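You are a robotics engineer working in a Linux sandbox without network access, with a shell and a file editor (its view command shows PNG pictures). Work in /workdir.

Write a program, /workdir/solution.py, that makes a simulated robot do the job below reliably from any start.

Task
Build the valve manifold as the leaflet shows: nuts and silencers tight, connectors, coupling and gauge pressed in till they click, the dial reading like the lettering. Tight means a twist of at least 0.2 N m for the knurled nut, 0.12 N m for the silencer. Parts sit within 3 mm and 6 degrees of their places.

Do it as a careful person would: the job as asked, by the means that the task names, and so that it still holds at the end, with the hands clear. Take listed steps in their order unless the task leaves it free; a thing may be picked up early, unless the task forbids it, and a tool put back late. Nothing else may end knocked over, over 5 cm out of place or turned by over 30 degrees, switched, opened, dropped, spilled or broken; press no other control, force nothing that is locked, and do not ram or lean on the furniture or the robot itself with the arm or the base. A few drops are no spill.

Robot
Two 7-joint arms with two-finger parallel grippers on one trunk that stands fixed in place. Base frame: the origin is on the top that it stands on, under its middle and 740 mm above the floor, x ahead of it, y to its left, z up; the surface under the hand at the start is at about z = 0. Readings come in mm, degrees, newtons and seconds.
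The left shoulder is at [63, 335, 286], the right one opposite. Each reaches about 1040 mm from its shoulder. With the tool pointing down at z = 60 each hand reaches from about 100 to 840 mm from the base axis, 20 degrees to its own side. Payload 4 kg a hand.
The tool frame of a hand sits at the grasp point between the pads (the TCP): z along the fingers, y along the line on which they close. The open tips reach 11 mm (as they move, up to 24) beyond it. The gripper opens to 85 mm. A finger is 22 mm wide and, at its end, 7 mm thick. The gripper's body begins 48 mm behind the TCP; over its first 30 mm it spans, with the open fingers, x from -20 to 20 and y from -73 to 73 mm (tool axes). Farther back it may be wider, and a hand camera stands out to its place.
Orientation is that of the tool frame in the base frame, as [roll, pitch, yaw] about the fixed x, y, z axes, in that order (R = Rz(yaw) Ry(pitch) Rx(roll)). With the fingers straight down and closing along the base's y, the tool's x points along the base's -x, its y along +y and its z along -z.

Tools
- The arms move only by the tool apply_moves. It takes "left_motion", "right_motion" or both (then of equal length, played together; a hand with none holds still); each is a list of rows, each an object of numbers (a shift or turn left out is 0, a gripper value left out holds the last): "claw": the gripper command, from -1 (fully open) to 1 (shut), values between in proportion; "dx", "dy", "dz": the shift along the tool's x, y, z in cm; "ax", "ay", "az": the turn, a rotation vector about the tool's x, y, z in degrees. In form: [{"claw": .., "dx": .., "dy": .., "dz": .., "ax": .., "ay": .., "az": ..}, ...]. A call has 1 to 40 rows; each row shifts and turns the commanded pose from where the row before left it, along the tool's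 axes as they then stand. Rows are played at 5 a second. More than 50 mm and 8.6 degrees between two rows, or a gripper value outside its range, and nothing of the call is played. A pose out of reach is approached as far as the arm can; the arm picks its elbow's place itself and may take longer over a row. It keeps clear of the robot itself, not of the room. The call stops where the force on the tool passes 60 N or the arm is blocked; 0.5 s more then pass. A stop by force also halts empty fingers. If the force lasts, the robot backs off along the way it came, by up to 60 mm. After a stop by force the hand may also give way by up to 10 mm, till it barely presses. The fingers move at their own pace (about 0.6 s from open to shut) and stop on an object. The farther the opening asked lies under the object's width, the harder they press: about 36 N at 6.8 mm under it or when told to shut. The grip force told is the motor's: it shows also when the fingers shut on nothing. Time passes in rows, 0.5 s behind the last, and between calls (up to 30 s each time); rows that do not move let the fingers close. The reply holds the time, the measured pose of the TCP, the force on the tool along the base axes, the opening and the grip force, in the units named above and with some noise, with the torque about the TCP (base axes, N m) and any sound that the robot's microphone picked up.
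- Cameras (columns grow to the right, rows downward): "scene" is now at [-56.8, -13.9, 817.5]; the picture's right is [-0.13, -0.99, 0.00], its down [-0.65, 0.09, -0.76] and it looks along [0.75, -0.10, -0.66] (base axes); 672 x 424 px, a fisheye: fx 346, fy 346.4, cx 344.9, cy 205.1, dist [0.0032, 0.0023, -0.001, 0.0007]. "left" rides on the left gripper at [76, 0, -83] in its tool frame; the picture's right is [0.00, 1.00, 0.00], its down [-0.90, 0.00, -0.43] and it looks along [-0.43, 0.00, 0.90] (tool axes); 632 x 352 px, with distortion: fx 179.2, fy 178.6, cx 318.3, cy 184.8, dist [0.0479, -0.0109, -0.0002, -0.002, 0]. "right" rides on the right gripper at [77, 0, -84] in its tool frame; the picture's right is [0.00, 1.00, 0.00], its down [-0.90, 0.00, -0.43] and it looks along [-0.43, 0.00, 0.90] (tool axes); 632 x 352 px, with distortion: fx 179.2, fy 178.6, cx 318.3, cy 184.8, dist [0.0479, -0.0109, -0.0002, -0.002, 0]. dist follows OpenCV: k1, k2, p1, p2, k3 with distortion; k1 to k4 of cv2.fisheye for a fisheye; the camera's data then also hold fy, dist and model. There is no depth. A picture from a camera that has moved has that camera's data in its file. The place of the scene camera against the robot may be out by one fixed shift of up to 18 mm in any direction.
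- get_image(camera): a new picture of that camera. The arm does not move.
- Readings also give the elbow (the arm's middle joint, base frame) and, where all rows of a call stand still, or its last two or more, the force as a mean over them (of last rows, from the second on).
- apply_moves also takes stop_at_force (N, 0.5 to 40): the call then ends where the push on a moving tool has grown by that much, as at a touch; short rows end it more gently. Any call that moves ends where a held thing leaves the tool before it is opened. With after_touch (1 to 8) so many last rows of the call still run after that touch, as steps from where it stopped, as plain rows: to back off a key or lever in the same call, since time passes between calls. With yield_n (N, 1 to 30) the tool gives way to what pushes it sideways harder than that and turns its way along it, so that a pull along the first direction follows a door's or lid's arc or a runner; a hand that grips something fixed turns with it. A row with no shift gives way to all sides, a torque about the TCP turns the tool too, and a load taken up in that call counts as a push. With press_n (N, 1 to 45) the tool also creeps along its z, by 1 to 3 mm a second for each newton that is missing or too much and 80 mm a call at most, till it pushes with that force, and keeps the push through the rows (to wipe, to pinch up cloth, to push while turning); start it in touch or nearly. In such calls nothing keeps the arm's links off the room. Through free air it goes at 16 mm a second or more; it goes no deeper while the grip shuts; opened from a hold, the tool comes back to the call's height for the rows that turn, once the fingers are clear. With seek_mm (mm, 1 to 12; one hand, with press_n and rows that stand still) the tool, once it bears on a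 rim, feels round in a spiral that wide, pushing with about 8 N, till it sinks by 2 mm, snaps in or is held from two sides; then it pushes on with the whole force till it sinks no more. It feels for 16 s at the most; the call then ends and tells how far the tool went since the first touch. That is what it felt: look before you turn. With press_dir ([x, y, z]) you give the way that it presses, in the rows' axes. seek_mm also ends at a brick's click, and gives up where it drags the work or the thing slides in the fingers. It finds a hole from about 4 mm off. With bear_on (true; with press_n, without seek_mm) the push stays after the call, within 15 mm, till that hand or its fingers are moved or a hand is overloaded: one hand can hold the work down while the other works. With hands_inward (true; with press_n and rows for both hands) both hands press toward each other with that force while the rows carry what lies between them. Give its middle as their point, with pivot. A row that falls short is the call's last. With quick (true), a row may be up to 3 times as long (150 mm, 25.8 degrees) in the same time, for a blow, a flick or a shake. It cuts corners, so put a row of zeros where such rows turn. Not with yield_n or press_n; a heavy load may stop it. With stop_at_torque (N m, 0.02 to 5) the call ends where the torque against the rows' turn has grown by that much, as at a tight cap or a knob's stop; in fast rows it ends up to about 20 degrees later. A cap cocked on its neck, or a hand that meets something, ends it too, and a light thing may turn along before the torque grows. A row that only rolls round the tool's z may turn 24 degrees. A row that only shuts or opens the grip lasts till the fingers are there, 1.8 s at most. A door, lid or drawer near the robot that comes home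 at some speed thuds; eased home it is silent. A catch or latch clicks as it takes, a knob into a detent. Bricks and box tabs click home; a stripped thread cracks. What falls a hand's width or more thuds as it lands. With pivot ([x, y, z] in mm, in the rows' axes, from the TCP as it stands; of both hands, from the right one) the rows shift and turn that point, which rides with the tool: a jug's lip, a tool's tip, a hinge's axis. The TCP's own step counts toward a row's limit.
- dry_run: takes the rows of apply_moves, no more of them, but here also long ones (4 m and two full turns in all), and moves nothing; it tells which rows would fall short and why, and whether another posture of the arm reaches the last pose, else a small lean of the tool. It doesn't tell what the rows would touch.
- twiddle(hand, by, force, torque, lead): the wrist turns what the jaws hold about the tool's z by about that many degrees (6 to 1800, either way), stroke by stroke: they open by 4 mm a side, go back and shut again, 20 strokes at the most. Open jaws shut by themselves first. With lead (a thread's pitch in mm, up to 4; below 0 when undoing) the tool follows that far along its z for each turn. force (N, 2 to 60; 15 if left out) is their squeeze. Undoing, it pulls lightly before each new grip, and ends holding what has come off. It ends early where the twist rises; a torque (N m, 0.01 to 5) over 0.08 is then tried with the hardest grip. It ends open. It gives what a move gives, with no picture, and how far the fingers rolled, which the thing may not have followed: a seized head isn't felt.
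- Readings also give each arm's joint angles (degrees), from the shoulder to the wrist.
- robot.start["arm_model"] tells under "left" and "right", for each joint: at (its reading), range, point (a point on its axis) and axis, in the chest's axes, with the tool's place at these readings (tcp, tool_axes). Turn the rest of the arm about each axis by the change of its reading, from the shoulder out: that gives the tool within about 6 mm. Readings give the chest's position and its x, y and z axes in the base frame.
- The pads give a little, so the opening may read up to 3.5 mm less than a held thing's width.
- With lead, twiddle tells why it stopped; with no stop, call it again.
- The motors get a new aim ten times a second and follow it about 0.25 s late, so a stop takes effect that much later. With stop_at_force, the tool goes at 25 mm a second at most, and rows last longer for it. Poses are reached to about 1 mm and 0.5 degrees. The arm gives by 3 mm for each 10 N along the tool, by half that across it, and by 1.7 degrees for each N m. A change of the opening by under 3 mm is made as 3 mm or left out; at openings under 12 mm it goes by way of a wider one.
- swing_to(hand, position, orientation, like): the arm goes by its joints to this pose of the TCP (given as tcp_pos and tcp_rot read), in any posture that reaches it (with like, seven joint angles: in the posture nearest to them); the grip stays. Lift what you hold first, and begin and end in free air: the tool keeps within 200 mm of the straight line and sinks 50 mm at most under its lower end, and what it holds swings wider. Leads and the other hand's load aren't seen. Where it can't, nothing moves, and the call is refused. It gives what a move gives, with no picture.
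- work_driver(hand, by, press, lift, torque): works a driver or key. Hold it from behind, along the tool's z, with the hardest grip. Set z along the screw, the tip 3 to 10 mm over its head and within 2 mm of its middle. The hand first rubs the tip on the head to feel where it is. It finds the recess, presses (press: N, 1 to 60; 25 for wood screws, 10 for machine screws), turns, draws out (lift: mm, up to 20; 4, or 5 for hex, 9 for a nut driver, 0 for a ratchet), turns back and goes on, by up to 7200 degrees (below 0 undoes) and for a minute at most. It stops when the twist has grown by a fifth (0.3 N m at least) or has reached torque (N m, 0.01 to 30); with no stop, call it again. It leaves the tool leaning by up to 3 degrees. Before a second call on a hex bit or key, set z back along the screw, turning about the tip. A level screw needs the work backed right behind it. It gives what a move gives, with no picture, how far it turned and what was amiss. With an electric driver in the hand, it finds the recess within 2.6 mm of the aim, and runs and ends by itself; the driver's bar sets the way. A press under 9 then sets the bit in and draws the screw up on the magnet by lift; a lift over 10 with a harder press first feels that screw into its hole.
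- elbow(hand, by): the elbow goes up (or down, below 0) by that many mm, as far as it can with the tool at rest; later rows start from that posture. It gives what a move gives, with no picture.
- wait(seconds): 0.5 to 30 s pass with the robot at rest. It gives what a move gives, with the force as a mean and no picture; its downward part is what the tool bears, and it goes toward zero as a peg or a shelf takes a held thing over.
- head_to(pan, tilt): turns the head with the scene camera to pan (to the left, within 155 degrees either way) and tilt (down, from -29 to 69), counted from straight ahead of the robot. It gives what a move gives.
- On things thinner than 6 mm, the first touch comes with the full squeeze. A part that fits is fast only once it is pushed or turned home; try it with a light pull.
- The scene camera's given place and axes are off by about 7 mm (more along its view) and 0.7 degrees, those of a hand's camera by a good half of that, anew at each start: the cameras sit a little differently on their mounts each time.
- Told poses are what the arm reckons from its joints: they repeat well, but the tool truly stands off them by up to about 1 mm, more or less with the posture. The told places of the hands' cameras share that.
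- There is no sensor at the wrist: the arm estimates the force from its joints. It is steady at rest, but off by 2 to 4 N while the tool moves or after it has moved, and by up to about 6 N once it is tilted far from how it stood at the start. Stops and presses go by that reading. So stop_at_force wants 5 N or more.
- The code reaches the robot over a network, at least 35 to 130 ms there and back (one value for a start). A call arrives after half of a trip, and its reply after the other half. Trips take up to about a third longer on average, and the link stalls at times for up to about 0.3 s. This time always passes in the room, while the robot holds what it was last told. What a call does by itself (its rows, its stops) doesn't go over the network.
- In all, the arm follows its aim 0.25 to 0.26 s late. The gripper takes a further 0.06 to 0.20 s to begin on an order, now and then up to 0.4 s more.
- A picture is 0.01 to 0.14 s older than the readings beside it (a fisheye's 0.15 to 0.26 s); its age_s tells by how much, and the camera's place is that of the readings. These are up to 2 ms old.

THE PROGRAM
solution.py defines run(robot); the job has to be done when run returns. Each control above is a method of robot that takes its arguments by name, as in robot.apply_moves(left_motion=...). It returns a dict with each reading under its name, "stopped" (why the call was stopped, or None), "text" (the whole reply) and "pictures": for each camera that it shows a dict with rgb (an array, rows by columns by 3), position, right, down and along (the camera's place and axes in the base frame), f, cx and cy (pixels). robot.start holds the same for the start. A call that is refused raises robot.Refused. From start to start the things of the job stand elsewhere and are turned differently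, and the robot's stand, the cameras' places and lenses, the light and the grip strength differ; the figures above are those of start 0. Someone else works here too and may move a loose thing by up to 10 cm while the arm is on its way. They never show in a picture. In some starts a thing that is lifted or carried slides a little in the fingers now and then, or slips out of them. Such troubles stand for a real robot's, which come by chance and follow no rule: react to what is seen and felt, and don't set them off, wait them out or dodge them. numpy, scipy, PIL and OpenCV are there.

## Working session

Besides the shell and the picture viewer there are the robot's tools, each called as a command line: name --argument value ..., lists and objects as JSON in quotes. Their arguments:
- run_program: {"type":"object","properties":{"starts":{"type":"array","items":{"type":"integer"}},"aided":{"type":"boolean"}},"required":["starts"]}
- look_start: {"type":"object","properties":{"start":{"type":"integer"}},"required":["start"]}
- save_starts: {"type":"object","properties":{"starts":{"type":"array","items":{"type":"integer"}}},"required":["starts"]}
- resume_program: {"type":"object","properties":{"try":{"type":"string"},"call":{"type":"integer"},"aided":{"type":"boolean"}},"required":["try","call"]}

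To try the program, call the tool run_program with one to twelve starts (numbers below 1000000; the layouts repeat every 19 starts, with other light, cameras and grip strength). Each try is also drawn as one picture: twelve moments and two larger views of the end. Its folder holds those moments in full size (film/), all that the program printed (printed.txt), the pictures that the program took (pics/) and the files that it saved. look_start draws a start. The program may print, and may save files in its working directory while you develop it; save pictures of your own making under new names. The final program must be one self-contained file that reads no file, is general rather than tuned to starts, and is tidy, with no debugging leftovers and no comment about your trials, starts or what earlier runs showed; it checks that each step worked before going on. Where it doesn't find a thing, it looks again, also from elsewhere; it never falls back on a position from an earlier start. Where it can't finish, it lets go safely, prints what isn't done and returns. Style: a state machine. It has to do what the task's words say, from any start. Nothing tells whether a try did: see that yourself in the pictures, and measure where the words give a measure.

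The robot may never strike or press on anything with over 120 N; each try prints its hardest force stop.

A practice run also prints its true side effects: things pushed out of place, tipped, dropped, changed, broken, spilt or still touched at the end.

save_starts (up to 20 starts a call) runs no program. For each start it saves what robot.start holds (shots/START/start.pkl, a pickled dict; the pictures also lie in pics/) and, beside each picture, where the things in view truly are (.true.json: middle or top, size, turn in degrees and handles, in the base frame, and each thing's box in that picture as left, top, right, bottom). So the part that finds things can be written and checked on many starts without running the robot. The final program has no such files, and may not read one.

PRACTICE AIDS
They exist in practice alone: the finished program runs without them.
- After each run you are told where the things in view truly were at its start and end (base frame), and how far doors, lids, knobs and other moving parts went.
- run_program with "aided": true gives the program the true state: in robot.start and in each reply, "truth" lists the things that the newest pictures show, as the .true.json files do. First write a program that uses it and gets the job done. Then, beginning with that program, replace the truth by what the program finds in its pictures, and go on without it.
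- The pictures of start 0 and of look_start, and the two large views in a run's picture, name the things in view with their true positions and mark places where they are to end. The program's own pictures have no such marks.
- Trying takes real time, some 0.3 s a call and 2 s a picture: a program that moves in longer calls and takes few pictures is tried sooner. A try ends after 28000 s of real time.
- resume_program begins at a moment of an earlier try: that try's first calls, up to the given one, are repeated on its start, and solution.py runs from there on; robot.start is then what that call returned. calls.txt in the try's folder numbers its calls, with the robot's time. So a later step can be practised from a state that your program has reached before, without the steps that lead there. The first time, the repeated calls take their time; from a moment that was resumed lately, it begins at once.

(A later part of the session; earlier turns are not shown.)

run_program --starts '[57,58,59,60,61,62,63,64,65,66,67,68]' --aided true

```text
start 57: the program ran to its end; ended at 90 s after 48 calls; force stops 0; side effects: none; picture: runs/016_start57/film.png
truly, at the start (base frame, mm): valve manifold middle [320.0, -192.0, 49.0], turned 3.0 degrees; seal plate middle [227.0, 262.0, 31.0], turned -88.0 degrees; valve body middle [302.0, 264.0, 37.0], turned -88.0 degrees; solenoid coil middle [400.0, 267.0, 38.0], turned -88.0 degrees; seal plate middle [229.0, 201.0, 31.0], turned -88.0 degrees; valve body middle [304.0, 203.0, 37.0], turned -88.0 degrees; solenoid coil middle [402.0, 206.0, 38.0], turned -88.0 degrees; seal plate middle [231.0, 140.0, 31.0], turned -88.0 degrees; valve body middle [306.0, 142.0, 37.0], turned -88.0 degrees;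 solenoid coil middle [404.0, 145.0, 38.0], turned -88.0 degrees; knurled nut middle [222.0, -339.0, 29.0], turned 180.0 degrees; coil connector middle [374.0, -508.0, 12.0], turned 4.0 degrees; knurled nut middle [222.0, -400.0, 29.0], turned 180.0 degrees; coil connector middle [175.0, -392.0, 12.0], turned -92.0 degrees; knurled nut middle [222.0, -461.0, 29.0], turned 180.0 degrees; coil connector middle [288.0, -461.0, 31.0], turned -90.0 degrees
truly, at the end (base frame, mm): valve manifold middle [320.0, -192.0, 49.0], turned 3.0 degrees; seal plate middle [227.0, 262.0, 31.0], turned -88.0 degrees; valve body middle [302.0, 264.0, 37.0], turned -88.0 degrees; solenoid coil middle [400.0, 267.0, 38.0], turned -88.0 degrees; seal plate middle [229.0, 201.0, 31.0], turned -88.0 degrees; valve body middle [304.0, 203.0, 37.0], turned -88.0 degrees; solenoid coil middle [402.0, 206.0, 38.0], turned -88.0 degrees; seal plate middle [231.0, 140.0, 31.0], turned -88.0 degrees; valve body middle [306.0, 142.0, 37.0], turned -88.0 degrees; solenoid coil middle [404.0, 145.0, 38.0], turned -88.0 degrees; knurled nut middle [222.0, -339.0, 29.0], turned 180.0 degrees; coil connector middle [374.0, -508.0, 12.0], turned 4.0 degrees; knurled nut middle [222.0, -400.0, 29.0], turned 180.0 degrees; coil connector middle [175.0, -392.0, 12.0], turned -92.0 degrees; knurled nut middle [222.0, -461.0, 29.0], turned 180.0 degrees; coil connector middle [288.0, -461.0, 31.0], turned -90.0 degrees

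start 58: the program ran to its end; ended at 99 s after 46 calls; force stops 0; side effects: none; picture: runs/016_start58/film.png
truly, at the start (base frame, mm): valve manifold middle [204.0, -4.0, 49.0], turned -91.0 degrees; seal plate middle [189.0, 361.0, 31.0], turned -102.0 degrees; valve body middle [263.0, 346.0, 37.0], turned -102.0 degrees; solenoid coil middle [359.0, 325.0, 38.0], turned -102.0 degrees; seal plate middle [177.0, 301.0, 31.0], turned -102.0 degrees; valve body middle [250.0, 286.0, 37.0], turned -102.0 degrees; solenoid coil middle [346.0, 266.0, 38.0], turned -102.0 degrees; seal plate middle [164.0, 242.0, 31.0], turned -102.0 degrees; valve body middle [238.0, 226.0, 37.0], turned -102.0 degrees; solenoid coil middle [333.0, 206.0, 38.0], turned -102.0 degrees; knurled nut middle [172.0, -289.0, 29.0], turned 180.0 degrees; coil connector middle [238.0, -289.0, 31.0], turned -90.0 degrees; knurled nut middle [172.0, -350.0, 29.0], turned 180.0 degrees; coil connector middle [238.0, -350.0, 31.0], turned -90.0 degrees; knurled nut middle [172.0, -411.0, 29.0], turned 180.0 degrees; coil connector middle [238.0, -411.0, 31.0], turned -90.0 degrees
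truly, at the end (base frame, mm): valve manifold middle [204.0, -4.0, 49.0], turned -91.0 degrees; seal plate middle [189.0, 361.0, 31.0], turned -102.0 degrees; valve body middle [263.0, 346.0, 37.0], turned -102.0 degrees; solenoid coil middle [359.0, 325.0, 38.0], turned -102.0 degrees; seal plate middle [177.0, 301.0, 31.0], turned -102.0 degrees; valve body middle [250.0, 286.0, 37.0], turned -102.0 degrees; solenoid coil middle [346.0, 266.0, 38.0], turned -102.0 degrees; seal plate middle [164.0, 242.0, 31.0], turned -102.0 degrees; valve body middle [238.0, 226.0, 37.0], turned -102.0 degrees; solenoid coil middle [333.0, 206.0, 38.0], turned -102.0 degrees; knurled nut middle [172.0, -289.0, 29.0], turned 180.0 degrees; coil connector middle [238.0, -289.0, 31.0], turned -90.0 degrees; knurled nut middle [172.0, -350.0, 29.0], turned 180.0 degrees; knurled nut middle [172.0, -411.0, 29.0], turned 180.0 degrees; silencer middle [211.0, -454.0, 11.0], turned -52.0 degrees; silencer middle [235.0, -181.0, 11.0], turned 32.0 degrees

start 59: the program ran to its end; ended at 96 s after 45 calls; force stops 0; side effects: none; picture: runs/016_start59/film.png
truly, at the start (base frame, mm): valve manifold middle [317.0, 76.0, 49.0], turned -24.0 degrees; seal plate middle [221.0, 394.0, 31.0], turned -81.0 degrees; valve body middle [295.0, 405.0, 37.0], turned -81.0 degrees; solenoid coil middle [392.0, 420.0, 38.0], turned -81.0 degrees; seal plate middle [230.0, 333.0, 31.0], turned -81.0 degrees; valve body middle [304.0, 345.0, 37.0], turned -81.0 degrees; solenoid coil middle [401.0, 360.0, 38.0], turned -81.0 degrees; seal plate middle [239.0, 273.0, 31.0], turned -81.0 degrees; valve body middle [313.0, 285.0, 37.0], turned -81.0 degrees; solenoid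 coil middle [410.0, 299.0, 38.0], turned -81.0 degrees; knurled nut middle [222.0, -239.0, 29.0], turned 180.0 degrees; coil connector middle [321.0, -185.0, 12.0], turned 16.0 degrees; knurled nut middle [222.0, -300.0, 29.0], turned 180.0 degrees; coil connector middle [288.0, -300.0, 31.0], turned -90.0 degrees; knurled nut middle [222.0, -361.0, 29.0], turned 180.0 degrees; coil connector middle [288.0, -361.0, 31.0], turned -90.0 degrees
truly, at the end (base frame, mm): valve manifold middle [317.0, 76.0, 49.0], turned -24.0 degrees; seal plate middle [221.0, 394.0, 31.0], turned -81.0 degrees; valve body middle [295.0, 405.0, 37.0], turned -81.0 degrees; solenoid coil middle [392.0, 420.0, 38.0], turned -81.0 degrees; seal plate middle [230.0, 333.0, 31.0], turned -81.0 degrees; valve body middle [304.0, 345.0, 37.0], turned -81.0 degrees; solenoid coil middle [401.0, 360.0, 38.0], turned -81.0 degrees; seal plate middle [239.0, 273.0, 31.0], turned -81.0 degrees; valve body middle [313.0, 285.0, 37.0], turned -81.0 degrees; solenoid coil middle [410.0, 299.0, 38.0], turned -81.0 degrees; knurled nut middle [222.0, -239.0, 29.0], turned 180.0 degrees; coil connector middle [321.0, -185.0, 12.0], turned 16.0 degrees; knurled nut middle [222.0, -300.0, 29.0], turned 180.0 degrees; coil connector middle [288.0, -300.0, 31.0], turned -90.0 degrees; knurled nut middle [222.0, -361.0, 29.0], turned 180.0 degrees; coil connector middle [288.0, -361.0, 31.0], turned -90.0 degrees

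start 60: the program ran to its end; ended at 94 s after 46 calls; force stops 0; side effects: none; picture: runs/016_start60/film.png
truly, at the start (base frame, mm): valve manifold middle [259.0, -194.0, 49.0], turned -48.0 degrees; seal plate middle [216.0, 178.0, 31.0], turned -80.0 degrees; valve body middle [289.0, 192.0, 37.0], turned -80.0 degrees; solenoid coil middle [386.0, 210.0, 38.0], turned -80.0 degrees; seal plate middle [227.0, 118.0, 31.0], turned -80.0 degrees; valve body middle [300.0, 132.0, 37.0], turned -80.0 degrees; solenoid coil middle [397.0, 150.0, 38.0], turned -80.0 degrees; seal plate middle [238.0, 58.0, 31.0], turned -80.0 degrees; valve body middle [311.0, 72.0, 37.0], turned -80.0 degrees; solenoid coil middle [408.0, 90.0, 38.0], turned -80.0 degrees; knurled nut middle [222.0, -439.0, 29.0], turned 180.0 degrees; coil connector middle [462.0, -401.0, 12.0], turned 159.0 degrees; knurled nut middle [222.0, -500.0, 29.0], turned 180.0 degrees; coil connector middle [288.0, -500.0, 31.0], turned -90.0 degrees; knurled nut middle [222.0, -561.0, 29.0], turned 180.0 degrees; coil connector middle [288.0, -561.0, 31.0], turned -90.0 degrees
truly, at the end (base frame, mm): valve manifold middle [259.0, -194.0, 49.0], turned -48.0 degrees; seal plate middle [216.0, 178.0, 31.0], turned -80.0 degrees; valve body middle [289.0, 192.0, 37.0], turned -80.0 degrees; solenoid coil middle [386.0, 210.0, 38.0], turned -80.0 degrees; seal plate middle [227.0, 118.0, 31.0], turned -80.0 degrees; valve body middle [300.0, 132.0, 37.0], turned -80.0 degrees; solenoid coil middle [397.0, 150.0, 38.0], turned -80.0 degrees; seal plate middle [238.0, 58.0, 31.0], turned -80.0 degrees; valve body middle [311.0, 72.0, 37.0], turned -80.0 degrees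; solenoid coil middle [408.0, 90.0, 38.0], turned -80.0 degrees; knurled nut middle [222.0, -439.0, 29.0], turned 180.0 degrees; coil connector middle [462.0, -401.0, 12.0], turned 159.0 degrees; knurled nut middle [222.0, -500.0, 29.0], turned 180.0 degrees; coil connector middle [288.0, -500.0, 31.0], turned -90.0 degrees; knurled nut middle [222.0, -561.0, 29.0], turned 180.0 degrees; coil connector middle [288.0, -561.0, 31.0], turned -90.0 degrees

start 61: the program ran to its end; ended at 81 s after 47 calls; force stops 0; side effects: none; picture: runs/016_start61/film.png
truly, at the start (base frame, mm): valve manifold middle [428.0, 308.0, 49.0], turned 5.0 degrees; seal plate middle [629.0, 613.0, 31.0], turned -137.0 degrees; valve body middle [680.0, 558.0, 37.0], turned -137.0 degrees; solenoid coil middle [747.0, 486.0, 38.0], turned -137.0 degrees; seal plate middle [584.0, 571.0, 31.0], turned -137.0 degrees; valve body middle [636.0, 516.0, 37.0], turned -137.0 degrees; solenoid coil middle [702.0, 444.0, 38.0], turned -137.0 degrees; seal plate middle [540.0, 529.0, 31.0], turned -137.0 degrees; valve body middle [591.0, 474.0, 37.0], turned -137.0 degrees; solenoid coil middle [658.0, 403.0, 38.0], turned -137.0 degrees; knurled nut middle [199.0, 157.0, 29.0], turned 138.0 degrees; coil connector middle [247.0, 113.0, 31.0], turned -132.0 degrees; knurled nut middle [158.0, 112.0, 29.0], turned 138.0 degrees; coil connector middle [374.0, 65.0, 12.0], turned 110.0 degrees; knurled nut middle [117.0, 67.0, 29.0], turned 138.0 degrees; coil connector middle [165.0, 22.0, 31.0], turned -132.0 degrees
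truly, at the end (base frame, mm): valve manifold middle [428.0, 308.0, 49.0], turned 5.0 degrees; seal plate middle [629.0, 613.0, 31.0], turned -137.0 degrees; valve body middle [680.0, 558.0, 37.0], turned -137.0 degrees; solenoid coil middle [747.0, 486.0, 38.0], turned -137.0 degrees; seal plate middle [584.0, 571.0, 31.0], turned -137.0 degrees; valve body middle [636.0, 516.0, 37.0], turned -137.0 degrees; solenoid coil middle [702.0, 444.0, 38.0], turned -137.0 degrees; seal plate middle [540.0, 529.0, 31.0], turned -137.0 degrees; valve body middle [591.0, 474.0, 37.0], turned -137.0 degrees; solenoid coil middle [658.0, 403.0, 38.0], turned -137.0 degrees; knurled nut middle [199.0, 157.0, 29.0], turned 138.0 degrees; coil connector middle [247.0, 113.0, 31.0], turned -132.0 degrees; knurled nut middle [158.0, 112.0, 29.0], turned 138.0 degrees; coil connector middle [374.0, 65.0, 12.0], turned 110.0 degrees; knurled nut middle [117.0, 67.0, 29.0], turned 138.0 degrees; coil connector middle [165.0, 22.0, 31.0], turned -132.0 degrees

start 62: the program ran to its end; ended at 85 s after 42 calls; force stops 0; side effects: none; picture: runs/016_start62/film.png
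truly, at the start (base frame, mm): valve manifold middle [224.0, 46.0, 49.0], turned -128.0 degrees; seal plate middle [185.0, 464.0, 31.0], turned -94.0 degrees; valve body middle [259.0, 459.0, 37.0], turned -94.0 degrees; solenoid coil middle [357.0, 452.0, 38.0], turned -94.0 degrees; seal plate middle [181.0, 403.0, 31.0], turned -94.0 degrees; valve body middle [256.0, 398.0, 37.0], turned -94.0 degrees; solenoid coil middle [353.0, 392.0, 38.0], turned -94.0 degrees; seal plate middle [177.0, 342.0, 31.0], turned -94.0 degrees; valve body middle [252.0, 337.0, 37.0], turned -94.0 degrees; solenoid coil middle [349.0, 331.0, 38.0], turned -94.0 degrees; knurled nut middle [172.0, -189.0, 29.0], turned 180.0 degrees; coil connector middle [238.0, -189.0, 31.0], turned -90.0 degrees; knurled nut middle [172.0, -250.0, 29.0], turned 180.0 degrees; coil connector middle [445.0, -202.0, 12.0], turned 123.0 degrees; knurled nut middle [172.0, -311.0, 29.0], turned 180.0 degrees; coil connector middle [445.0, -331.0, 12.0], turned -66.0 degrees
truly, at the end (base frame, mm): valve manifold middle [224.0, 46.0, 49.0], turned -128.0 degrees; valve body middle [259.0, 459.0, 37.0], turned -94.0 degrees; solenoid coil middle [357.0, 452.0, 38.0], turned -94.0 degrees; valve body middle [256.0, 398.0, 37.0], turned -94.0 degrees; solenoid coil middle [353.0, 392.0, 38.0], turned -94.0 degrees; seal plate middle [177.0, 342.0, 31.0], turned -94.0 degrees; valve body middle [252.0, 337.0, 37.0], turned -94.0 degrees; solenoid coil middle [349.0, 331.0, 38.0], turned -94.0 degrees; knurled nut middle [172.0, -189.0, 29.0], turned 180.0 degrees; coil connector middle [238.0, -189.0, 31.0], turned -90.0 degrees; knurled nut middle [172.0, -250.0, 29.0], turned 180.0 degrees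; coil connector middle [445.0, -202.0, 12.0], turned 123.0 degrees; knurled nut middle [172.0, -311.0, 29.0], turned 180.0 degrees; coil connector middle [445.0, -331.0, 12.0], turned -66.0 degrees; silencer middle [309.0, -189.0, 36.0], turned 180.0 degrees; silencer middle [309.0, -250.0, 36.0], turned 180.0 degrees

start 63: the program ran to its end; ended at 86 s after 46 calls; force stops 0; side effects: none; picture: runs/016_start63/film.png
truly, at the start (base frame, mm): valve manifold middle [480.0, 303.0, 49.0], turned 93.0 degrees; seal plate middle [619.0, 602.0, 31.0], turned -129.0 degrees; valve body middle [678.0, 555.0, 37.0], turned -129.0 degrees; solenoid coil middle [754.0, 494.0, 38.0], turned -129.0 degrees; seal plate middle [581.0, 554.0, 31.0], turned -129.0 degrees; valve body middle [640.0, 508.0, 37.0], turned -129.0 degrees; solenoid coil middle [716.0, 447.0, 38.0], turned -129.0 degrees; seal plate middle [543.0, 507.0, 31.0], turned -129.0 degrees; valve body middle [602.0, 460.0, 37.0], turned -129.0 degrees; solenoid coil middle [678.0, 399.0, 38.0], turned -129.0 degrees; knurled nut middle [200.0, 169.0, 29.0], turned 135.0 degrees; coil connector middle [247.0, 122.0, 31.0], turned -135.0 degrees; knurled nut middle [157.0, 126.0, 29.0], turned 135.0 degrees; coil connector middle [385.0, 47.0, 12.0], turned 164.0 degrees; knurled nut middle [114.0, 83.0, 29.0], turned 135.0 degrees; coil connector middle [128.0, -25.0, 19.0], turned 108.0 degrees
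truly, at the end (base frame, mm): valve manifold middle [480.0, 303.0, 49.0], turned 93.0 degrees; seal plate middle [619.0, 602.0, 31.0], turned -129.0 degrees; valve body middle [678.0, 555.0, 37.0], turned -129.0 degrees; solenoid coil middle [754.0, 494.0, 38.0], turned -129.0 degrees; seal plate middle [581.0, 554.0, 31.0], turned -129.0 degrees; valve body middle [640.0, 508.0, 37.0], turned -129.0 degrees; solenoid coil middle [716.0, 447.0, 38.0], turned -129.0 degrees; seal plate middle [543.0, 507.0, 31.0], turned -129.0 degrees; valve body middle [602.0, 460.0, 37.0], turned -129.0 degrees; solenoid coil middle [678.0, 399.0, 38.0], turned -129.0 degrees; knurled nut middle [200.0, 169.0, 29.0], turned 135.0 degrees; coil connector middle [247.0, 122.0, 31.0], turned -135.0 degrees; knurled nut middle [157.0, 126.0, 29.0], turned 135.0 degrees; coil connector middle [385.0, 47.0, 12.0], turned 164.0 degrees; knurled nut middle [114.0, 83.0, 29.0], turned 135.0 degrees; coil connector middle [128.0, -25.0, 19.0], turned 108.0 degrees

start 64: the program ran to its end; ended at 104 s after 45 calls; force stops 0; side effects: none; picture: runs/016_start64/film.png
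truly, at the start (base frame, mm): valve manifold middle [167.0, 17.0, 49.0], turned -72.0 degrees; seal plate middle [168.0, 404.0, 31.0], turned -86.0 degrees; valve body middle [243.0, 409.0, 37.0], turned -86.0 degrees; solenoid coil middle [340.0, 416.0, 38.0], turned -86.0 degrees; seal plate middle [172.0, 343.0, 31.0], turned -86.0 degrees; valve body middle [247.0, 348.0, 37.0], turned -86.0 degrees; solenoid coil middle [345.0, 355.0, 38.0], turned -86.0 degrees; seal plate middle [177.0, 282.0, 31.0], turned -86.0 degrees; valve body middle [251.0, 287.0, 37.0], turned -86.0 degrees; solenoid coil middle [349.0, 294.0, 38.0], turned -86.0 degrees; knurled nut middle [172.0, -189.0, 29.0], turned 180.0 degrees; coil connector middle [238.0, -189.0, 31.0], turned -90.0 degrees; knurled nut middle [172.0, -250.0, 29.0], turned 180.0 degrees; coil connector middle [447.0, -261.0, 12.0], turned -87.0 degrees; knurled nut middle [172.0, -311.0, 29.0], turned 180.0 degrees; coil connector middle [238.0, -311.0, 31.0], turned -90.0 degrees
truly, at the end (base frame, mm): valve manifold middle [167.0, 17.0, 49.0], turned -72.0 degrees; seal plate middle [168.0, 404.0, 31.0], turned -86.0 degrees; valve body middle [243.0, 409.0, 37.0], turned -86.0 degrees; solenoid coil middle [340.0, 416.0, 38.0], turned -86.0 degrees; seal plate middle [172.0, 343.0, 31.0], turned -86.0 degrees; valve body middle [247.0, 348.0, 37.0], turned -86.0 degrees; solenoid coil middle [345.0, 355.0, 38.0], turned -86.0 degrees; seal plate middle [177.0, 282.0, 31.0], turned -86.0 degrees; valve body middle [251.0, 287.0, 37.0], turned -86.0 degrees; solenoid coil middle [349.0, 294.0, 38.0], turned -86.0 degrees; knurled nut middle [172.0, -189.0, 29.0], turned 180.0 degrees; coil connector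 middle [238.0, -189.0, 31.0], turned -90.0 degrees; knurled nut middle [172.0, -250.0, 29.0], turned 180.0 degrees; coil connector middle [447.0, -261.0, 12.0], turned -87.0 degrees; knurled nut middle [172.0, -311.0, 29.0], turned 180.0 degrees; coil connector middle [238.0, -311.0, 31.0], turned -90.0 degrees

start 65: the program ran to its end; ended at 71 s after 44 calls; force stops 0; side effects: none; picture: runs/016_start65/film.png
truly, at the start (base frame, mm): valve manifold middle [409.0, 258.0, 49.0], turned -136.0 degrees; seal plate middle [575.0, 544.0, 31.0], turned -127.0 degrees; valve body middle [635.0, 500.0, 37.0], turned -127.0 degrees; solenoid coil middle [713.0, 441.0, 38.0], turned -127.0 degrees; seal plate middle [538.0, 496.0, 31.0], turned -127.0 degrees; valve body middle [598.0, 451.0, 37.0], turned -127.0 degrees; solenoid coil middle [677.0, 392.0, 38.0], turned -127.0 degrees; seal plate middle [502.0, 447.0, 31.0], turned -127.0 degrees; valve body middle [562.0, 402.0, 37.0], turned -127.0 degrees; solenoid coil middle [640.0, 343.0, 38.0], turned -127.0 degrees; knurled nut middle [200.0, 169.0, 29.0], turned 135.0 degrees; coil connector middle [247.0, 122.0, 31.0], turned -135.0 degrees; knurled nut middle [157.0, 126.0, 29.0], turned 135.0 degrees; coil connector middle [108.0, 145.0, 12.0], turned 43.0 degrees; knurled nut middle [114.0, 83.0, 29.0], turned 135.0 degrees; coil connector middle [161.0, 36.0, 31.0], turned -135.0 degrees
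truly, at the end (base frame, mm): valve manifold middle [409.0, 258.0, 49.0], turned -136.0 degrees; seal plate middle [575.0, 544.0, 31.0], turned -127.0 degrees; valve body middle [635.0, 500.0, 37.0], turned -127.0 degrees; solenoid coil middle [713.0, 441.0, 38.0], turned -127.0 degrees; seal plate middle [538.0, 496.0, 31.0], turned -127.0 degrees; valve body middle [598.0, 451.0, 37.0], turned -127.0 degrees; solenoid coil middle [677.0, 392.0, 38.0], turned -127.0 degrees; seal plate middle [502.0, 447.0, 31.0], turned -127.0 degrees; valve body middle [562.0, 402.0, 37.0], turned -127.0 degrees; solenoid coil middle [640.0, 343.0, 38.0], turned -127.0 degrees; knurled nut middle [200.0, 169.0, 29.0], turned 135.0 degrees; coil connector middle [247.0, 122.0, 31.0], turned -135.0 degrees; knurled nut middle [157.0, 126.0, 29.0], turned 135.0 degrees; coil connector middle [108.0, 145.0, 12.0], turned 43.0 degrees; knurled nut middle [114.0, 83.0, 29.0], turned 135.0 degrees; coil connector middle [161.0, 36.0, 31.0], turned -135.0 degrees

start 66: the program ran to its end; ended at 110 s after 44 calls; force stops 0; side effects: none; picture: runs/016_start66/film.png
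truly, at the start (base frame, mm): valve manifold middle [247.0, -199.0, 49.0], turned -51.0 degrees; seal plate middle [235.0, 203.0, 31.0], turned -108.0 degrees; valve body middle [307.0, 181.0, 37.0], turned -108.0 degrees; solenoid coil middle [400.0, 151.0, 38.0], turned -108.0 degrees; seal plate middle [217.0, 145.0, 31.0], turned -108.0 degrees; valve body middle [289.0, 123.0, 37.0], turned -108.0 degrees; solenoid coil middle [382.0, 93.0, 38.0], turned -108.0 degrees; seal plate middle [199.0, 87.0, 31.0], turned -108.0 degrees; valve body middle [270.0, 64.0, 37.0], turned -108.0 degrees; solenoid coil middle [364.0, 35.0, 38.0], turned -108.0 degrees; knurled nut middle [222.0, -439.0, 29.0], turned 180.0 degrees; coil connector middle [288.0, -439.0, 31.0], turned -90.0 degrees; knurled nut middle [222.0, -500.0, 29.0], turned 180.0 degrees; coil connector middle [288.0, -500.0, 31.0], turned -90.0 degrees; knurled nut middle [222.0, -561.0, 29.0], turned 180.0 degrees; coil connector middle [288.0, -561.0, 31.0], turned -90.0 degrees
truly, at the end (base frame, mm): valve manifold middle [247.0, -199.0, 49.0], turned -51.0 degrees; seal plate middle [235.0, 203.0, 31.0], turned -108.0 degrees; valve body middle [307.0, 181.0, 37.0], turned -108.0 degrees; solenoid coil middle [400.0, 151.0, 38.0], turned -108.0 degrees; seal plate middle [217.0, 145.0, 31.0], turned -108.0 degrees; valve body middle [289.0, 123.0, 37.0], turned -108.0 degrees; solenoid coil middle [382.0, 93.0, 38.0], turned -108.0 degrees; seal plate middle [199.0, 87.0, 31.0], turned -108.0 degrees; valve body middle [270.0, 64.0, 37.0], turned -108.0 degrees; solenoid coil middle [364.0, 35.0, 38.0], turned -108.0 degrees; knurled nut middle [222.0, -439.0, 29.0], turned 180.0 degrees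; coil connector middle [288.0, -439.0, 31.0], turned -90.0 degrees; knurled nut middle [222.0, -500.0, 29.0], turned 180.0 degrees; coil connector middle [288.0, -500.0, 31.0], turned -90.0 degrees; knurled nut middle [222.0, -561.0, 29.0], turned 180.0 degrees; coil connector middle [288.0, -561.0, 31.0], turned -90.0 degrees

start 67: the program ran to its end; ended at 80 s after 46 calls; force stops 0; side effects: none; picture: runs/016_start67/film.png
truly, at the start (base frame, mm): valve manifold middle [371.0, 267.0, 49.0], turned 54.0 degrees; seal plate middle [613.0, 600.0, 31.0], turned -130.0 degrees; valve body middle [670.0, 552.0, 37.0], turned -130.0 degrees; solenoid coil middle [746.0, 490.0, 38.0], turned -130.0 degrees; seal plate middle [574.0, 553.0, 31.0], turned -130.0 degrees; valve body middle [631.0, 505.0, 37.0], turned -130.0 degrees; solenoid coil middle [707.0, 443.0, 38.0], turned -130.0 degrees; seal plate middle [535.0, 506.0, 31.0], turned -130.0 degrees; valve body middle [593.0, 458.0, 37.0], turned -130.0 degrees; solenoid coil middle [668.0, 396.0, 38.0], turned -130.0 degrees; knurled nut middle [200.0, 169.0, 29.0], turned 135.0 degrees; coil connector middle [247.0, 122.0, 31.0], turned -135.0 degrees; knurled nut middle [157.0, 126.0, 29.0], turned 135.0 degrees; coil connector middle [75.0, 41.0, 12.0], turned 157.0 degrees; knurled nut middle [114.0, 83.0, 29.0], turned 135.0 degrees; silencer middle [387.0, 88.0, 11.0], turned 159.0 degrees
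truly, at the end (base frame, mm): valve manifold middle [371.0, 267.0, 49.0], turned 54.0 degrees; seal plate middle [613.0, 600.0, 31.0], turned -130.0 degrees; valve body middle [670.0, 552.0, 37.0], turned -130.0 degrees; solenoid coil middle [746.0, 490.0, 38.0], turned -130.0 degrees; seal plate middle [574.0, 553.0, 31.0], turned -130.0 degrees; valve body middle [631.0, 505.0, 37.0], turned -130.0 degrees; solenoid coil middle [707.0, 443.0, 38.0], turned -130.0 degrees; seal plate middle [535.0, 506.0, 31.0], turned -130.0 degrees; valve body middle [593.0, 458.0, 37.0], turned -130.0 degrees; solenoid coil middle [668.0, 396.0, 38.0], turned -130.0 degrees; knurled nut middle [200.0, 169.0, 29.0], turned 135.0 degrees; coil connector middle [247.0, 122.0, 31.0], turned -135.0 degrees; knurled nut middle [157.0, 126.0, 29.0], turned 135.0 degrees; coil connector middle [75.0, 41.0, 12.0], turned 157.0 degrees; knurled nut middle [114.0, 83.0, 29.0], turned 135.0 degrees; coil connector middle [99.0, -8.0, 12.0], turned -11.0 degrees

start 68: the program ran to its end; ended at 79 s after 46 calls; force stops 0; side effects: none; picture: runs/016_start68/film.png
truly, at the start (base frame, mm): valve manifold middle [303.0, 263.0, 49.0], turned -26.0 degrees; seal plate middle [600.0, 601.0, 31.0], turned -120.0 degrees; valve body middle [664.0, 563.0, 37.0], turned -120.0 degrees; solenoid coil middle [749.0, 514.0, 38.0], turned -120.0 degrees; seal plate middle [569.0, 549.0, 31.0], turned -120.0 degrees; valve body middle [633.0, 511.0, 37.0], turned -120.0 degrees; solenoid coil middle [718.0, 461.0, 38.0], turned -120.0 degrees; seal plate middle [538.0, 496.0, 31.0], turned -120.0 degrees; valve body middle [602.0, 458.0, 37.0], turned -120.0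 degrees; solenoid coil middle [687.0, 408.0, 38.0], turned -120.0 degrees; knurled nut middle [200.0, 169.0, 29.0], turned 135.0 degrees; coil connector middle [247.0, 122.0, 31.0], turned -135.0 degrees; knurled nut middle [157.0, 126.0, 29.0], turned 135.0 degrees; coil connector middle [248.0, -106.0, 12.0], turned -12.0 degrees; knurled nut middle [114.0, 83.0, 29.0], turned 135.0 degrees; coil connector middle [161.0, 36.0, 31.0], turned -135.0 degrees
truly, at the end (base frame, mm): valve manifold middle [303.0, 263.0, 49.0], turned -26.0 degrees; seal plate middle [600.0, 601.0, 31.0], turned -120.0 degrees; valve body middle [664.0, 563.0, 37.0], turned -120.0 degrees; solenoid coil middle [749.0, 514.0, 38.0], turned -120.0 degrees; seal plate middle [569.0, 549.0, 31.0], turned -120.0 degrees; valve body middle [633.0, 511.0, 37.0], turned -120.0 degrees; solenoid coil middle [718.0, 461.0, 38.0], turned -120.0 degrees; seal plate middle [538.0, 496.0, 31.0], turned -120.0 degrees; valve body middle [602.0, 458.0, 37.0], turned -120.0 degrees; solenoid coil middle [687.0, 408.0, 38.0], turned -120.0 degrees; knurled nut middle [200.0, 169.0, 29.0], turned 135.0 degrees; coil connector middle [247.0, 122.0, 31.0], turned -135.0 degrees; knurled nut middle [157.0, 126.0, 29.0], turned 135.0 degrees; coil connector middle [248.0, -106.0, 12.0], turned -12.0 degrees; knurled nut middle [114.0, 83.0, 29.0], turned 135.0 degrees; coil connector middle [161.0, 36.0, 31.0], turned -135.0 degrees
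```

run_program --starts '[69,70,71,72,73,74,75]' --aided true

```text
start 69: the program ran to its end; ended at 83 s after 45 calls; force stops 0; side effects: none; picture: runs/017_start69/film.png
truly, at the start (base frame, mm): valve manifold middle [390.0, 401.0, 49.0], turned -178.0 degrees; seal plate middle [660.0, 623.0, 31.0], turned -129.0 degrees; valve body middle [718.0, 575.0, 37.0], turned -129.0 degrees; solenoid coil middle [794.0, 514.0, 38.0], turned -129.0 degrees; seal plate middle [621.0, 575.0, 31.0], turned -129.0 degrees; valve body middle [679.0, 528.0, 37.0], turned -129.0 degrees; solenoid coil middle [755.0, 466.0, 38.0], turned -129.0 degrees; seal plate middle [583.0, 528.0, 31.0], turned -129.0 degrees; valve body middle [641.0, 481.0, 37.0], turned -129.0 degrees; solenoid coil middle [717.0, 419.0, 38.0], turned -129.0 degrees; knurled nut middle [200.0, 169.0, 29.0], turned 135.0 degrees; coil connector middle [280.0, 162.0, 12.0], turned -126.0 degrees; knurled nut middle [157.0, 126.0, 29.0], turned 135.0 degrees; coil connector middle [204.0, 79.0, 31.0], turned -135.0 degrees; knurled nut middle [114.0, 83.0, 29.0], turned 135.0 degrees; coil connector middle [161.0, 36.0, 31.0], turned -135.0 degrees
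truly, at the end (base frame, mm): valve manifold middle [390.0, 401.0, 49.0], turned -178.0 degrees; seal plate middle [660.0, 623.0, 31.0], turned -129.0 degrees; valve body middle [718.0, 575.0, 37.0], turned -129.0 degrees; solenoid coil middle [794.0, 514.0, 38.0], turned -129.0 degrees; seal plate middle [621.0, 575.0, 31.0], turned -129.0 degrees; valve body middle [679.0, 528.0, 37.0], turned -129.0 degrees; solenoid coil middle [755.0, 466.0, 38.0], turned -129.0 degrees; seal plate middle [583.0, 528.0, 31.0], turned -129.0 degrees; valve body middle [641.0, 481.0, 37.0], turned -129.0 degrees; solenoid coil middle [717.0, 419.0, 38.0], turned -129.0 degrees; knurled nut middle [200.0, 169.0, 29.0], turned 135.0 degrees; coil connector middle [280.0, 162.0, 12.0], turned -126.0 degrees; knurled nut middle [157.0, 126.0, 29.0], turned 135.0 degrees; coil connector middle [204.0, 79.0, 31.0], turned -135.0 degrees; knurled nut middle [114.0, 83.0, 29.0], turned 135.0 degrees; coil connector middle [161.0, 36.0, 31.0], turned -135.0 degrees

start 70: the program ran to its end; ended at 76 s after 45 calls; force stops 0; side effects: none; picture: runs/017_start70/film.png
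truly, at the start (base frame, mm): valve manifold middle [392.0, 247.0, 49.0], turned -54.0 degrees; seal plate middle [625.0, 544.0, 31.0], turned -160.0 degrees; valve body middle [651.0, 474.0, 37.0], turned -160.0 degrees; solenoid coil middle [685.0, 382.0, 38.0], turned -160.0 degrees; seal plate middle [568.0, 523.0, 31.0], turned -160.0 degrees; valve body middle [594.0, 452.0, 37.0], turned -160.0 degrees; solenoid coil middle [628.0, 360.0, 38.0], turned -160.0 degrees; seal plate middle [511.0, 502.0, 31.0], turned -160.0 degrees; valve body middle [537.0, 431.0, 37.0], turned -160.0 degrees; solenoid coil middle [571.0, 339.0, 38.0], turned -160.0 degrees; knurled nut middle [200.0, 169.0, 29.0], turned 135.0 degrees; coil connector middle [364.0, 77.0, 12.0], turned 53.0 degrees; knurled nut middle [157.0, 126.0, 29.0], turned 135.0 degrees; coil connector middle [204.0, 79.0, 31.0], turned -135.0 degrees; knurled nut middle [114.0, 83.0, 29.0], turned 135.0 degrees; coil connector middle [232.0, -107.0, 12.0], turned -79.0 degrees
truly, at the end (base frame, mm): valve manifold middle [392.0, 247.0, 49.0], turned -54.0 degrees; seal plate middle [625.0, 544.0, 31.0], turned -160.0 degrees; valve body middle [651.0, 474.0, 37.0], turned -160.0 degrees; solenoid coil middle [685.0, 382.0, 38.0], turned -160.0 degrees; seal plate middle [568.0, 523.0, 31.0], turned -160.0 degrees; valve body middle [594.0, 452.0, 37.0], turned -160.0 degrees; solenoid coil middle [628.0, 360.0, 38.0], turned -160.0 degrees; seal plate middle [511.0, 502.0, 31.0], turned -160.0 degrees; valve body middle [537.0, 431.0, 37.0], turned -160.0 degrees; solenoid coil middle [571.0, 339.0, 38.0], turned -160.0 degrees; knurled nut middle [200.0, 169.0, 29.0], turned 135.0 degrees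; coil connector middle [364.0, 77.0, 12.0], turned 53.0 degrees; knurled nut middle [157.0, 126.0, 29.0], turned 135.0 degrees; coil connector middle [204.0, 79.0, 31.0], turned -135.0 degrees; knurled nut middle [114.0, 83.0, 29.0], turned 135.0 degrees; coil connector middle [232.0, -107.0, 12.0], turned -79.0 degrees

start 71: the program ran to its end; ended at 94 s after 47 calls; force stops 0; side effects: none; picture: runs/017_start71/film.png
truly, at the start (base frame, mm): valve manifold middle [324.0, -195.0, 49.0], turned -19.0 degrees; seal plate middle [226.0, 188.0, 31.0], turned -95.0 degrees; valve body middle [301.0, 182.0, 37.0], turned -95.0 degrees; solenoid coil middle [399.0, 173.0, 38.0], turned -95.0 degrees; seal plate middle [221.0, 127.0, 31.0], turned -95.0 degrees; valve body middle [296.0, 121.0, 37.0], turned -95.0 degrees; solenoid coil middle [393.0, 113.0, 38.0], turned -95.0 degrees; seal plate middle [216.0, 67.0, 31.0], turned -95.0 degrees; valve body middle [290.0, 60.0, 37.0], turned -95.0 degrees; solenoid coil middle [388.0, 52.0, 38.0], turned -95.0 degrees; knurled nut middle [213.0, -340.0, 29.0], turned 178.0 degrees; coil connector middle [279.0, -343.0, 31.0], turned -92.0 degrees; knurled nut middle [211.0, -401.0, 29.0], turned 178.0 degrees; coil connector middle [277.0, -404.0, 31.0], turned -92.0 degrees; knurled nut middle [208.0, -462.0, 29.0], turned 178.0 degrees; coil connector middle [274.0, -465.0, 31.0], turned -92.0 degrees
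truly, at the end (base frame, mm): valve manifold middle [324.0, -195.0, 49.0], turned -19.0 degrees; seal plate middle [226.0, 188.0, 31.0], turned -95.0 degrees; valve body middle [301.0, 182.0, 37.0], turned -95.0 degrees; solenoid coil middle [399.0, 173.0, 38.0], turned -95.0 degrees; seal plate middle [221.0, 127.0, 31.0], turned -95.0 degrees; valve body middle [296.0, 121.0, 37.0], turned -95.0 degrees; solenoid coil middle [393.0, 113.0, 38.0], turned -95.0 degrees; seal plate middle [216.0, 67.0, 31.0], turned -95.0 degrees; valve body middle [290.0, 60.0, 37.0], turned -95.0 degrees; solenoid coil middle [388.0, 52.0, 38.0], turned -95.0 degrees; knurled nut middle [213.0, -340.0, 29.0], turned 178.0 degrees; coil connector middle [279.0, -343.0, 31.0], turned -92.0 degrees; knurled nut middle [211.0, -401.0, 29.0], turned 178.0 degrees; coil connector middle [277.0, -404.0, 31.0], turned -92.0 degrees; knurled nut middle [208.0, -462.0, 29.0], turned 178.0 degrees; coil connector middle [274.0, -465.0, 31.0], turned -92.0 degrees

start 72: the program ran to its end; ended at 83 s after 48 calls; force stops 0; side effects: none; picture: runs/017_start72/film.png
truly, at the start (base frame, mm): valve manifold middle [456.0, 332.0, 49.0], turned -91.0 degrees; seal plate middle [641.0, 609.0, 31.0], turned -127.0 degrees; valve body middle [701.0, 564.0, 37.0], turned -127.0 degrees; solenoid coil middle [779.0, 505.0, 38.0], turned -127.0 degrees; seal plate middle [604.0, 560.0, 31.0], turned -127.0 degrees; valve body middle [664.0, 515.0, 37.0], turned -127.0 degrees; solenoid coil middle [743.0, 456.0, 38.0], turned -127.0 degrees; seal plate middle [567.0, 511.0, 31.0], turned -127.0 degrees; valve body middle [628.0, 466.0, 37.0], turned -127.0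 degrees; solenoid coil middle [706.0, 408.0, 38.0], turned -127.0 degrees; knurled nut middle [200.0, 169.0, 29.0], turned 135.0 degrees; coil connector middle [141.0, -20.0, 12.0], turned -147.0 degrees; knurled nut middle [157.0, 126.0, 29.0], turned 135.0 degrees; coil connector middle [372.0, 78.0, 12.0], turned -146.0 degrees; knurled nut middle [114.0, 83.0, 29.0], turned 135.0 degrees; coil connector middle [161.0, 36.0, 31.0], turned -135.0 degrees
truly, at the end (base frame, mm): valve manifold middle [456.0, 332.0, 49.0], turned -91.0 degrees; seal plate middle [641.0, 609.0, 31.0], turned -127.0 degrees; valve body middle [701.0, 564.0, 37.0], turned -127.0 degrees; solenoid coil middle [779.0, 505.0, 38.0], turned -127.0 degrees; seal plate middle [604.0, 560.0, 31.0], turned -127.0 degrees; valve body middle [664.0, 515.0, 37.0], turned -127.0 degrees; solenoid coil middle [743.0, 456.0, 38.0], turned -127.0 degrees; seal plate middle [567.0, 511.0, 31.0], turned -127.0 degrees; valve body middle [628.0, 466.0, 37.0], turned -127.0 degrees; solenoid coil middle [706.0, 408.0, 38.0], turned -127.0 degrees; knurled nut middle [200.0, 169.0, 29.0], turned 135.0 degrees; coil connector middle [141.0, -20.0, 12.0], turned -147.0 degrees; knurled nut middle [157.0, 126.0, 29.0], turned 135.0 degrees; coil connector middle [372.0, 78.0, 12.0], turned -146.0 degrees; knurled nut middle [114.0, 83.0, 29.0], turned 135.0 degrees; coil connector middle [161.0, 36.0, 31.0], turned -135.0 degrees

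start 73: the program ran to its end; ended at 100 s after 44 calls; force stops 0; side effects: none; picture: runs/017_start73/film.png
truly, at the start (base frame, mm): valve manifold middle [235.0, 35.0, 49.0], turned -107.0 degrees; seal plate middle [253.0, 420.0, 31.0], turned -108.0 degrees; valve body middle [325.0, 397.0, 37.0], turned -108.0 degrees; solenoid coil middle [418.0, 368.0, 38.0], turned -108.0 degrees; seal plate middle [235.0, 362.0, 31.0], turned -108.0 degrees; valve body middle [306.0, 339.0, 37.0], turned -108.0 degrees; solenoid coil middle [400.0, 310.0, 38.0], turned -108.0 degrees; seal plate middle [216.0, 304.0, 31.0], turned -108.0 degrees; valve body middle [288.0, 281.0, 37.0], turned -108.0 degrees; solenoid coil middle [381.0, 252.0, 38.0], turned -108.0 degrees; knurled nut middle [227.0, -267.0, 29.0], turned -176.0 degrees; coil connector middle [293.0, -263.0, 31.0], turned -86.0 degrees; knurled nut middle [231.0, -328.0, 29.0], turned -176.0 degrees; coil connector middle [297.0, -324.0, 31.0], turned -86.0 degrees; knurled nut middle [235.0, -389.0, 29.0], turned -176.0 degrees; coil connector middle [301.0, -384.0, 31.0], turned -86.0 degrees
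truly, at the end (base frame, mm): valve manifold middle [235.0, 35.0, 49.0], turned -107.0 degrees; seal plate middle [253.0, 420.0, 31.0], turned -108.0 degrees; valve body middle [325.0, 397.0, 37.0], turned -108.0 degrees; solenoid coil middle [418.0, 368.0, 38.0], turned -108.0 degrees; seal plate middle [235.0, 362.0, 31.0], turned -108.0 degrees; valve body middle [306.0, 339.0, 37.0], turned -108.0 degrees; solenoid coil middle [400.0, 310.0, 38.0], turned -108.0 degrees; seal plate middle [216.0, 304.0, 31.0], turned -108.0 degrees; valve body middle [288.0, 281.0, 37.0], turned -108.0 degrees; solenoid coil middle [381.0, 252.0, 38.0], turned -108.0 degrees; knurled nut middle [227.0, -267.0, 29.0], turned -176.0 degrees; coil connector middle [293.0, -263.0, 31.0], turned -86.0 degrees; knurled nut middle [231.0, -328.0, 29.0], turned -176.0 degrees; coil connector middle [297.0, -324.0, 31.0], turned -86.0 degrees; knurled nut middle [235.0, -389.0, 29.0], turned -176.0 degrees; coil connector middle [301.0, -384.0, 31.0], turned -86.0 degrees

start 74: the program ran to its end; ended at 93 s after 45 calls; force stops 0; side effects: none; picture: runs/017_start74/film.png
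truly, at the start (base frame, mm): valve manifold middle [249.0, 51.0, 49.0], turned -161.0 degrees; seal plate middle [169.0, 416.0, 31.0], turned -81.0 degrees; valve body middle [243.0, 427.0, 37.0], turned -81.0 degrees; solenoid coil middle [340.0, 442.0, 38.0], turned -81.0 degrees; seal plate middle [178.0, 356.0, 31.0], turned -81.0 degrees; valve body middle [253.0, 367.0, 37.0], turned -81.0 degrees; solenoid coil middle [349.0, 382.0, 38.0], turned -81.0 degrees; seal plate middle [188.0, 295.0, 31.0], turned -81.0 degrees; valve body middle [262.0, 307.0, 37.0], turned -81.0 degrees; solenoid coil middle [359.0, 322.0, 38.0], turned -81.0 degrees; knurled nut middle [172.0, -189.0, 29.0], turned 180.0 degrees; coil connector middle [281.0, -114.0, 12.0], turned 178.0 degrees; knurled nut middle [172.0, -250.0, 29.0], turned 180.0 degrees; coil connector middle [340.0, -395.0, 12.0], turned -26.0 degrees; knurled nut middle [172.0, -311.0, 29.0], turned 180.0 degrees; coil connector middle [238.0, -311.0, 31.0], turned -90.0 degrees
truly, at the end (base frame, mm): valve manifold middle [249.0, 51.0, 49.0], turned -161.0 degrees; seal plate middle [169.0, 416.0, 31.0], turned -81.0 degrees; valve body middle [243.0, 427.0, 37.0], turned -81.0 degrees; solenoid coil middle [340.0, 442.0, 38.0], turned -81.0 degrees; seal plate middle [178.0, 356.0, 31.0], turned -81.0 degrees; valve body middle [253.0, 367.0, 37.0], turned -81.0 degrees; solenoid coil middle [349.0, 382.0, 38.0], turned -81.0 degrees; seal plate middle [188.0, 295.0, 31.0], turned -81.0 degrees; valve body middle [262.0, 307.0, 37.0], turned -81.0 degrees; solenoid coil middle [359.0, 322.0, 38.0], turned -81.0 degrees; knurled nut middle [172.0, -189.0, 29.0], turned 180.0 degrees; coil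 connector middle [281.0, -114.0, 12.0], turned 178.0 degrees; knurled nut middle [172.0, -250.0, 29.0], turned 180.0 degrees; coil connector middle [340.0, -395.0, 12.0], turned -26.0 degrees; knurled nut middle [172.0, -311.0, 29.0], turned 180.0 degrees; coil connector middle [238.0, -311.0, 31.0], turned -90.0 degrees

start 75: the program ran to its end; ended at 79 s after 45 calls; force stops 0; side effects: none; picture: runs/017_start75/film.png
truly, at the start (base frame, mm): valve manifold middle [383.0, 312.0, 49.0], turned 172.0 degrees; seal plate middle [649.0, 590.0, 31.0], turned -153.0 degrees; valve body middle [683.0, 524.0, 37.0], turned -153.0 degrees; solenoid coil middle [728.0, 436.0, 38.0], turned -153.0 degrees; seal plate middle [595.0, 562.0, 31.0], turned -153.0 degrees; valve body middle [629.0, 495.0, 37.0], turned -153.0 degrees; solenoid coil middle [674.0, 408.0, 38.0], turned -153.0 degrees; seal plate middle [540.0, 534.0, 31.0], turned -153.0 degrees; valve body middle [575.0, 467.0, 37.0], turned -153.0 degrees; solenoid coil middle [620.0, 380.0, 38.0], turned -153.0 degrees; knurled nut middle [207.0, 175.0, 29.0], turned 138.0 degrees; coil connector middle [325.0, 139.0, 12.0], turned -130.0 degrees; knurled nut middle [166.0, 130.0, 29.0], turned 138.0 degrees; coil connector middle [407.0, 34.0, 12.0], turned 120.0 degrees; knurled nut middle [126.0, 85.0, 29.0], turned 138.0 degrees; coil connector middle [175.0, 41.0, 31.0], turned -132.0 degrees
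truly, at the end (base frame, mm): valve manifold middle [383.0, 312.0, 49.0], turned 172.0 degrees; seal plate middle [649.0, 590.0, 31.0], turned -153.0 degrees; valve body middle [683.0, 524.0, 37.0], turned -153.0 degrees; solenoid coil middle [728.0, 436.0, 38.0], turned -153.0 degrees; seal plate middle [595.0, 562.0, 31.0], turned -153.0 degrees; valve body middle [629.0, 495.0, 37.0], turned -153.0 degrees; solenoid coil middle [674.0, 408.0, 38.0], turned -153.0 degrees; seal plate middle [540.0, 534.0, 31.0], turned -153.0 degrees; valve body middle [575.0, 467.0, 37.0], turned -153.0 degrees; solenoid coil middle [620.0, 380.0, 38.0], turned -153.0 degrees; knurled nut middle [207.0, 175.0, 29.0], turned 138.0 degrees; coil connector middle [325.0, 139.0, 12.0], turned -130.0 degrees; knurled nut middle [166.0, 130.0, 29.0], turned 138.0 degrees; coil connector middle [407.0, 34.0, 12.0], turned 120.0 degrees; knurled nut middle [126.0, 85.0, 29.0], turned 138.0 degrees; coil connector middle [175.0, 41.0, 31.0], turned -132.0 degrees
```

```bash
cd /workdir && for s in $(seq 57 75); do f=$(ls -d runs/01[67]_start$s); echo "$((s-57)) $(grep -E '^(calib|B |no view|FAILED)' $f/log.txt | tr '\n' '|' | sed 's/tilt0.0//g; s/  */ /g')"; done; head -12 runs/016_start66/log.txt
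```

```text
0 calib p[ 322. -190. 0.] yaw2.7 0.7 [-3.56 -2.6 5.08 -0.24 1.03 0.39] t 68.6|B p[ 326.9 -400. -0. ] yaw-90.9 0.68|
1 calib p[208. -4.9 0. ] yaw-90.3 0.42 [ 1.66 -1.36 1.05 -0.07 -0.29 -0.48] t 73.3|B p[ 272.5 -347. -0. ] yaw-89.8 0.76|
2 calib p[321.2 76.5 -0. ] yaw-24.8 0.45 [-1.15 -1.02 -1.18 -0.67 0.28 0.66] t 74.3|B p[ 325.8 -305.9 -0. ] yaw-90.6 0.82|
3 calib p[ 257.9 -195.4 -0. ] yaw-47.9 0.96 [ 2.16 0.24 -4.76 -0.3 -0.09 0.24] t 69.7|B p[ 323.4 -500.4 -0. ] yaw-90.2 0.84|
4 calib p[426.7 307.7 0. ] yaw4.6 0.91 [ 1. -1.92 2.81 -0.44 -0.01 0.48] t 57.7|B p[233.2 41.9 -0. ] yaw-132.5 0.86|
5 calib p[223.6 45.7 -0. ] yaw-128.2 0.64 [ 2.03 -2.65 -2.31 -0.45 -0.77 -0.41] t 68.6|B p[ 274.6 -250.4 -0. ] yaw-90.2 0.88|
6 calib p[480.8 300.2 0. ] yaw94.7 0.56 [-0.32 0.72 -0.83 0.3 0.71 -1.31] t 65.9|B p[231.3 51.2 -0. ] yaw-133.3 0.79|FAILED B no way|
7 calib p[168. 12.6 -0. ] yaw-71.1 0.46 [-0.18 0.08 -2.53 -0.17 0.34 -0.65] t 80.8|B p[ 282.7 -246.7 -0. ] yaw-89.4 0.83|
8 calib p[413.1 253.1 -0. ] yaw-135.9 0.36 [ 0.28 0.69 -3.24 0.06 -0.01 -0.35] t 52.3|B p[234.9 54.3 -0. ] yaw-135.0 0.63|
9 calib p[ 243.3 -197. 0. ] yaw-52.0 0.42 [ 0.16 -3.54 3.7 -0.21 0.09 0.48] t 72.0|no viewpoint B|B p[ 574.4 -248. -0. ] yaw175.8 0.43|no viewpoint Bc|
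10 calib p[370.5 266.7 -0. ] yaw54.3 0.94 [-1.65 -2.72 -0.77 -0.14 0.06 0.5 ] t 57.7|B p[230.4 52.1 -0. ] yaw-134.9 0.8|
11 calib p[304. 264.3 -0. ] yaw-26.2 0.95 [-1.18 -3.53 -4.14 -0.44 0.16 0.19] t 58.2|B p[230.8 52.5 -0. ] yaw-135.1 0.85|
12 calib p[384.9 399.6 0. ] yaw-177.0 0.5 [-1.4 3.47 0.15 0.33 0.7 -0.33] t 58.3|B p[232. 49.3 0. ] yaw-134.8 0.41|
13 calib p[390.8 246.6 -0. ] yaw-54.2 0.94 [-1.98 0.55 0.02 -0.05 -0.15 0.35] t 56.1|B p[229.1 53. -0. ] yaw-135.0 0.76|
14 calib p[ 322.2 -194.3 0. ] yaw-19.1 0.81 [ 2.36 0.06 -3.08 -0.47 -0.18 -0.19] t 71.9|B p[ 311.8 -405.8 -0. ] yaw-92.5 0.7|
15 calib p[455.1 332.3 -0. ] yaw-91.0 0.95 [ 2.25 -0.99 -2.27 0.13 -0.07 -0.16] t 57.5|B p[229.1 52.9 -0. ] yaw-135.3 0.92|
16 calib p[240.5 33.6 -0. ] yaw-106.3 0.42 [-1.27 0.26 -2.06 0.08 0.12 -0.11] t 78.5|B p[ 333.1 -316.3 -0. ] yaw-85.7 0.8|
17 calib p[249.2 51.4 -0. ] yaw-161.5 0.91 [ 0.33 2.43 -6.99 0.13 0.14 0.56] t 69.3|B p[ 277.3 -249.2 -0. ] yaw-90.1 0.75|
18 calib p[381.4 311.9 0. ] yaw172.2 0.89 [ 0.84 -0.8 2.21 -0.21 -0.23 -0.36] t 58.3|B p[242.8 60.1 -0. ] yaw-131.8 0.9|
tray of valve parts p[317.2 120.8   0. ] yaw-107.7 tilt0.0 0.55
tray of fittings p[ 592.9 -189.9   -0. ] yaw175.5 tilt0.0 0.51
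leaflet p[ 516.3 -156.2    0. ] yaw-94.5 tilt0.0 0.6
manifold plate p[ 252.9 -202.    -0. ] yaw-51.6 tilt0.0 0.65
t 31.4
  swing left [103. 576. 380.] travel 129 dt 13.9 off [0.5 0.3] dq 1.9 
  swing right [ 232. -214.  240.] travel 24 dt 1.9 off [0.5 0.3] dq 2.2 
plate p[ 242.3 -196.4    0. ] yaw-51.6 tilt0.0 0.73
  swing right [ 177. -129.  163.] travel 94 dt 5.9 off [0.4 0.2] dq 2.5 
  swing right [ 286. -217.  181.] travel 207 dt 11.2 off [0.8 0.3] dq 9.4 
  swing right [ 310. -156.  210.] travel 28 dt 2.3 off [0.2 0.1] dq 1.2 
  swing right [310. -80. 124.] travel 33 dt 2.2 off [0.2 0.1] dq 0.9 
```

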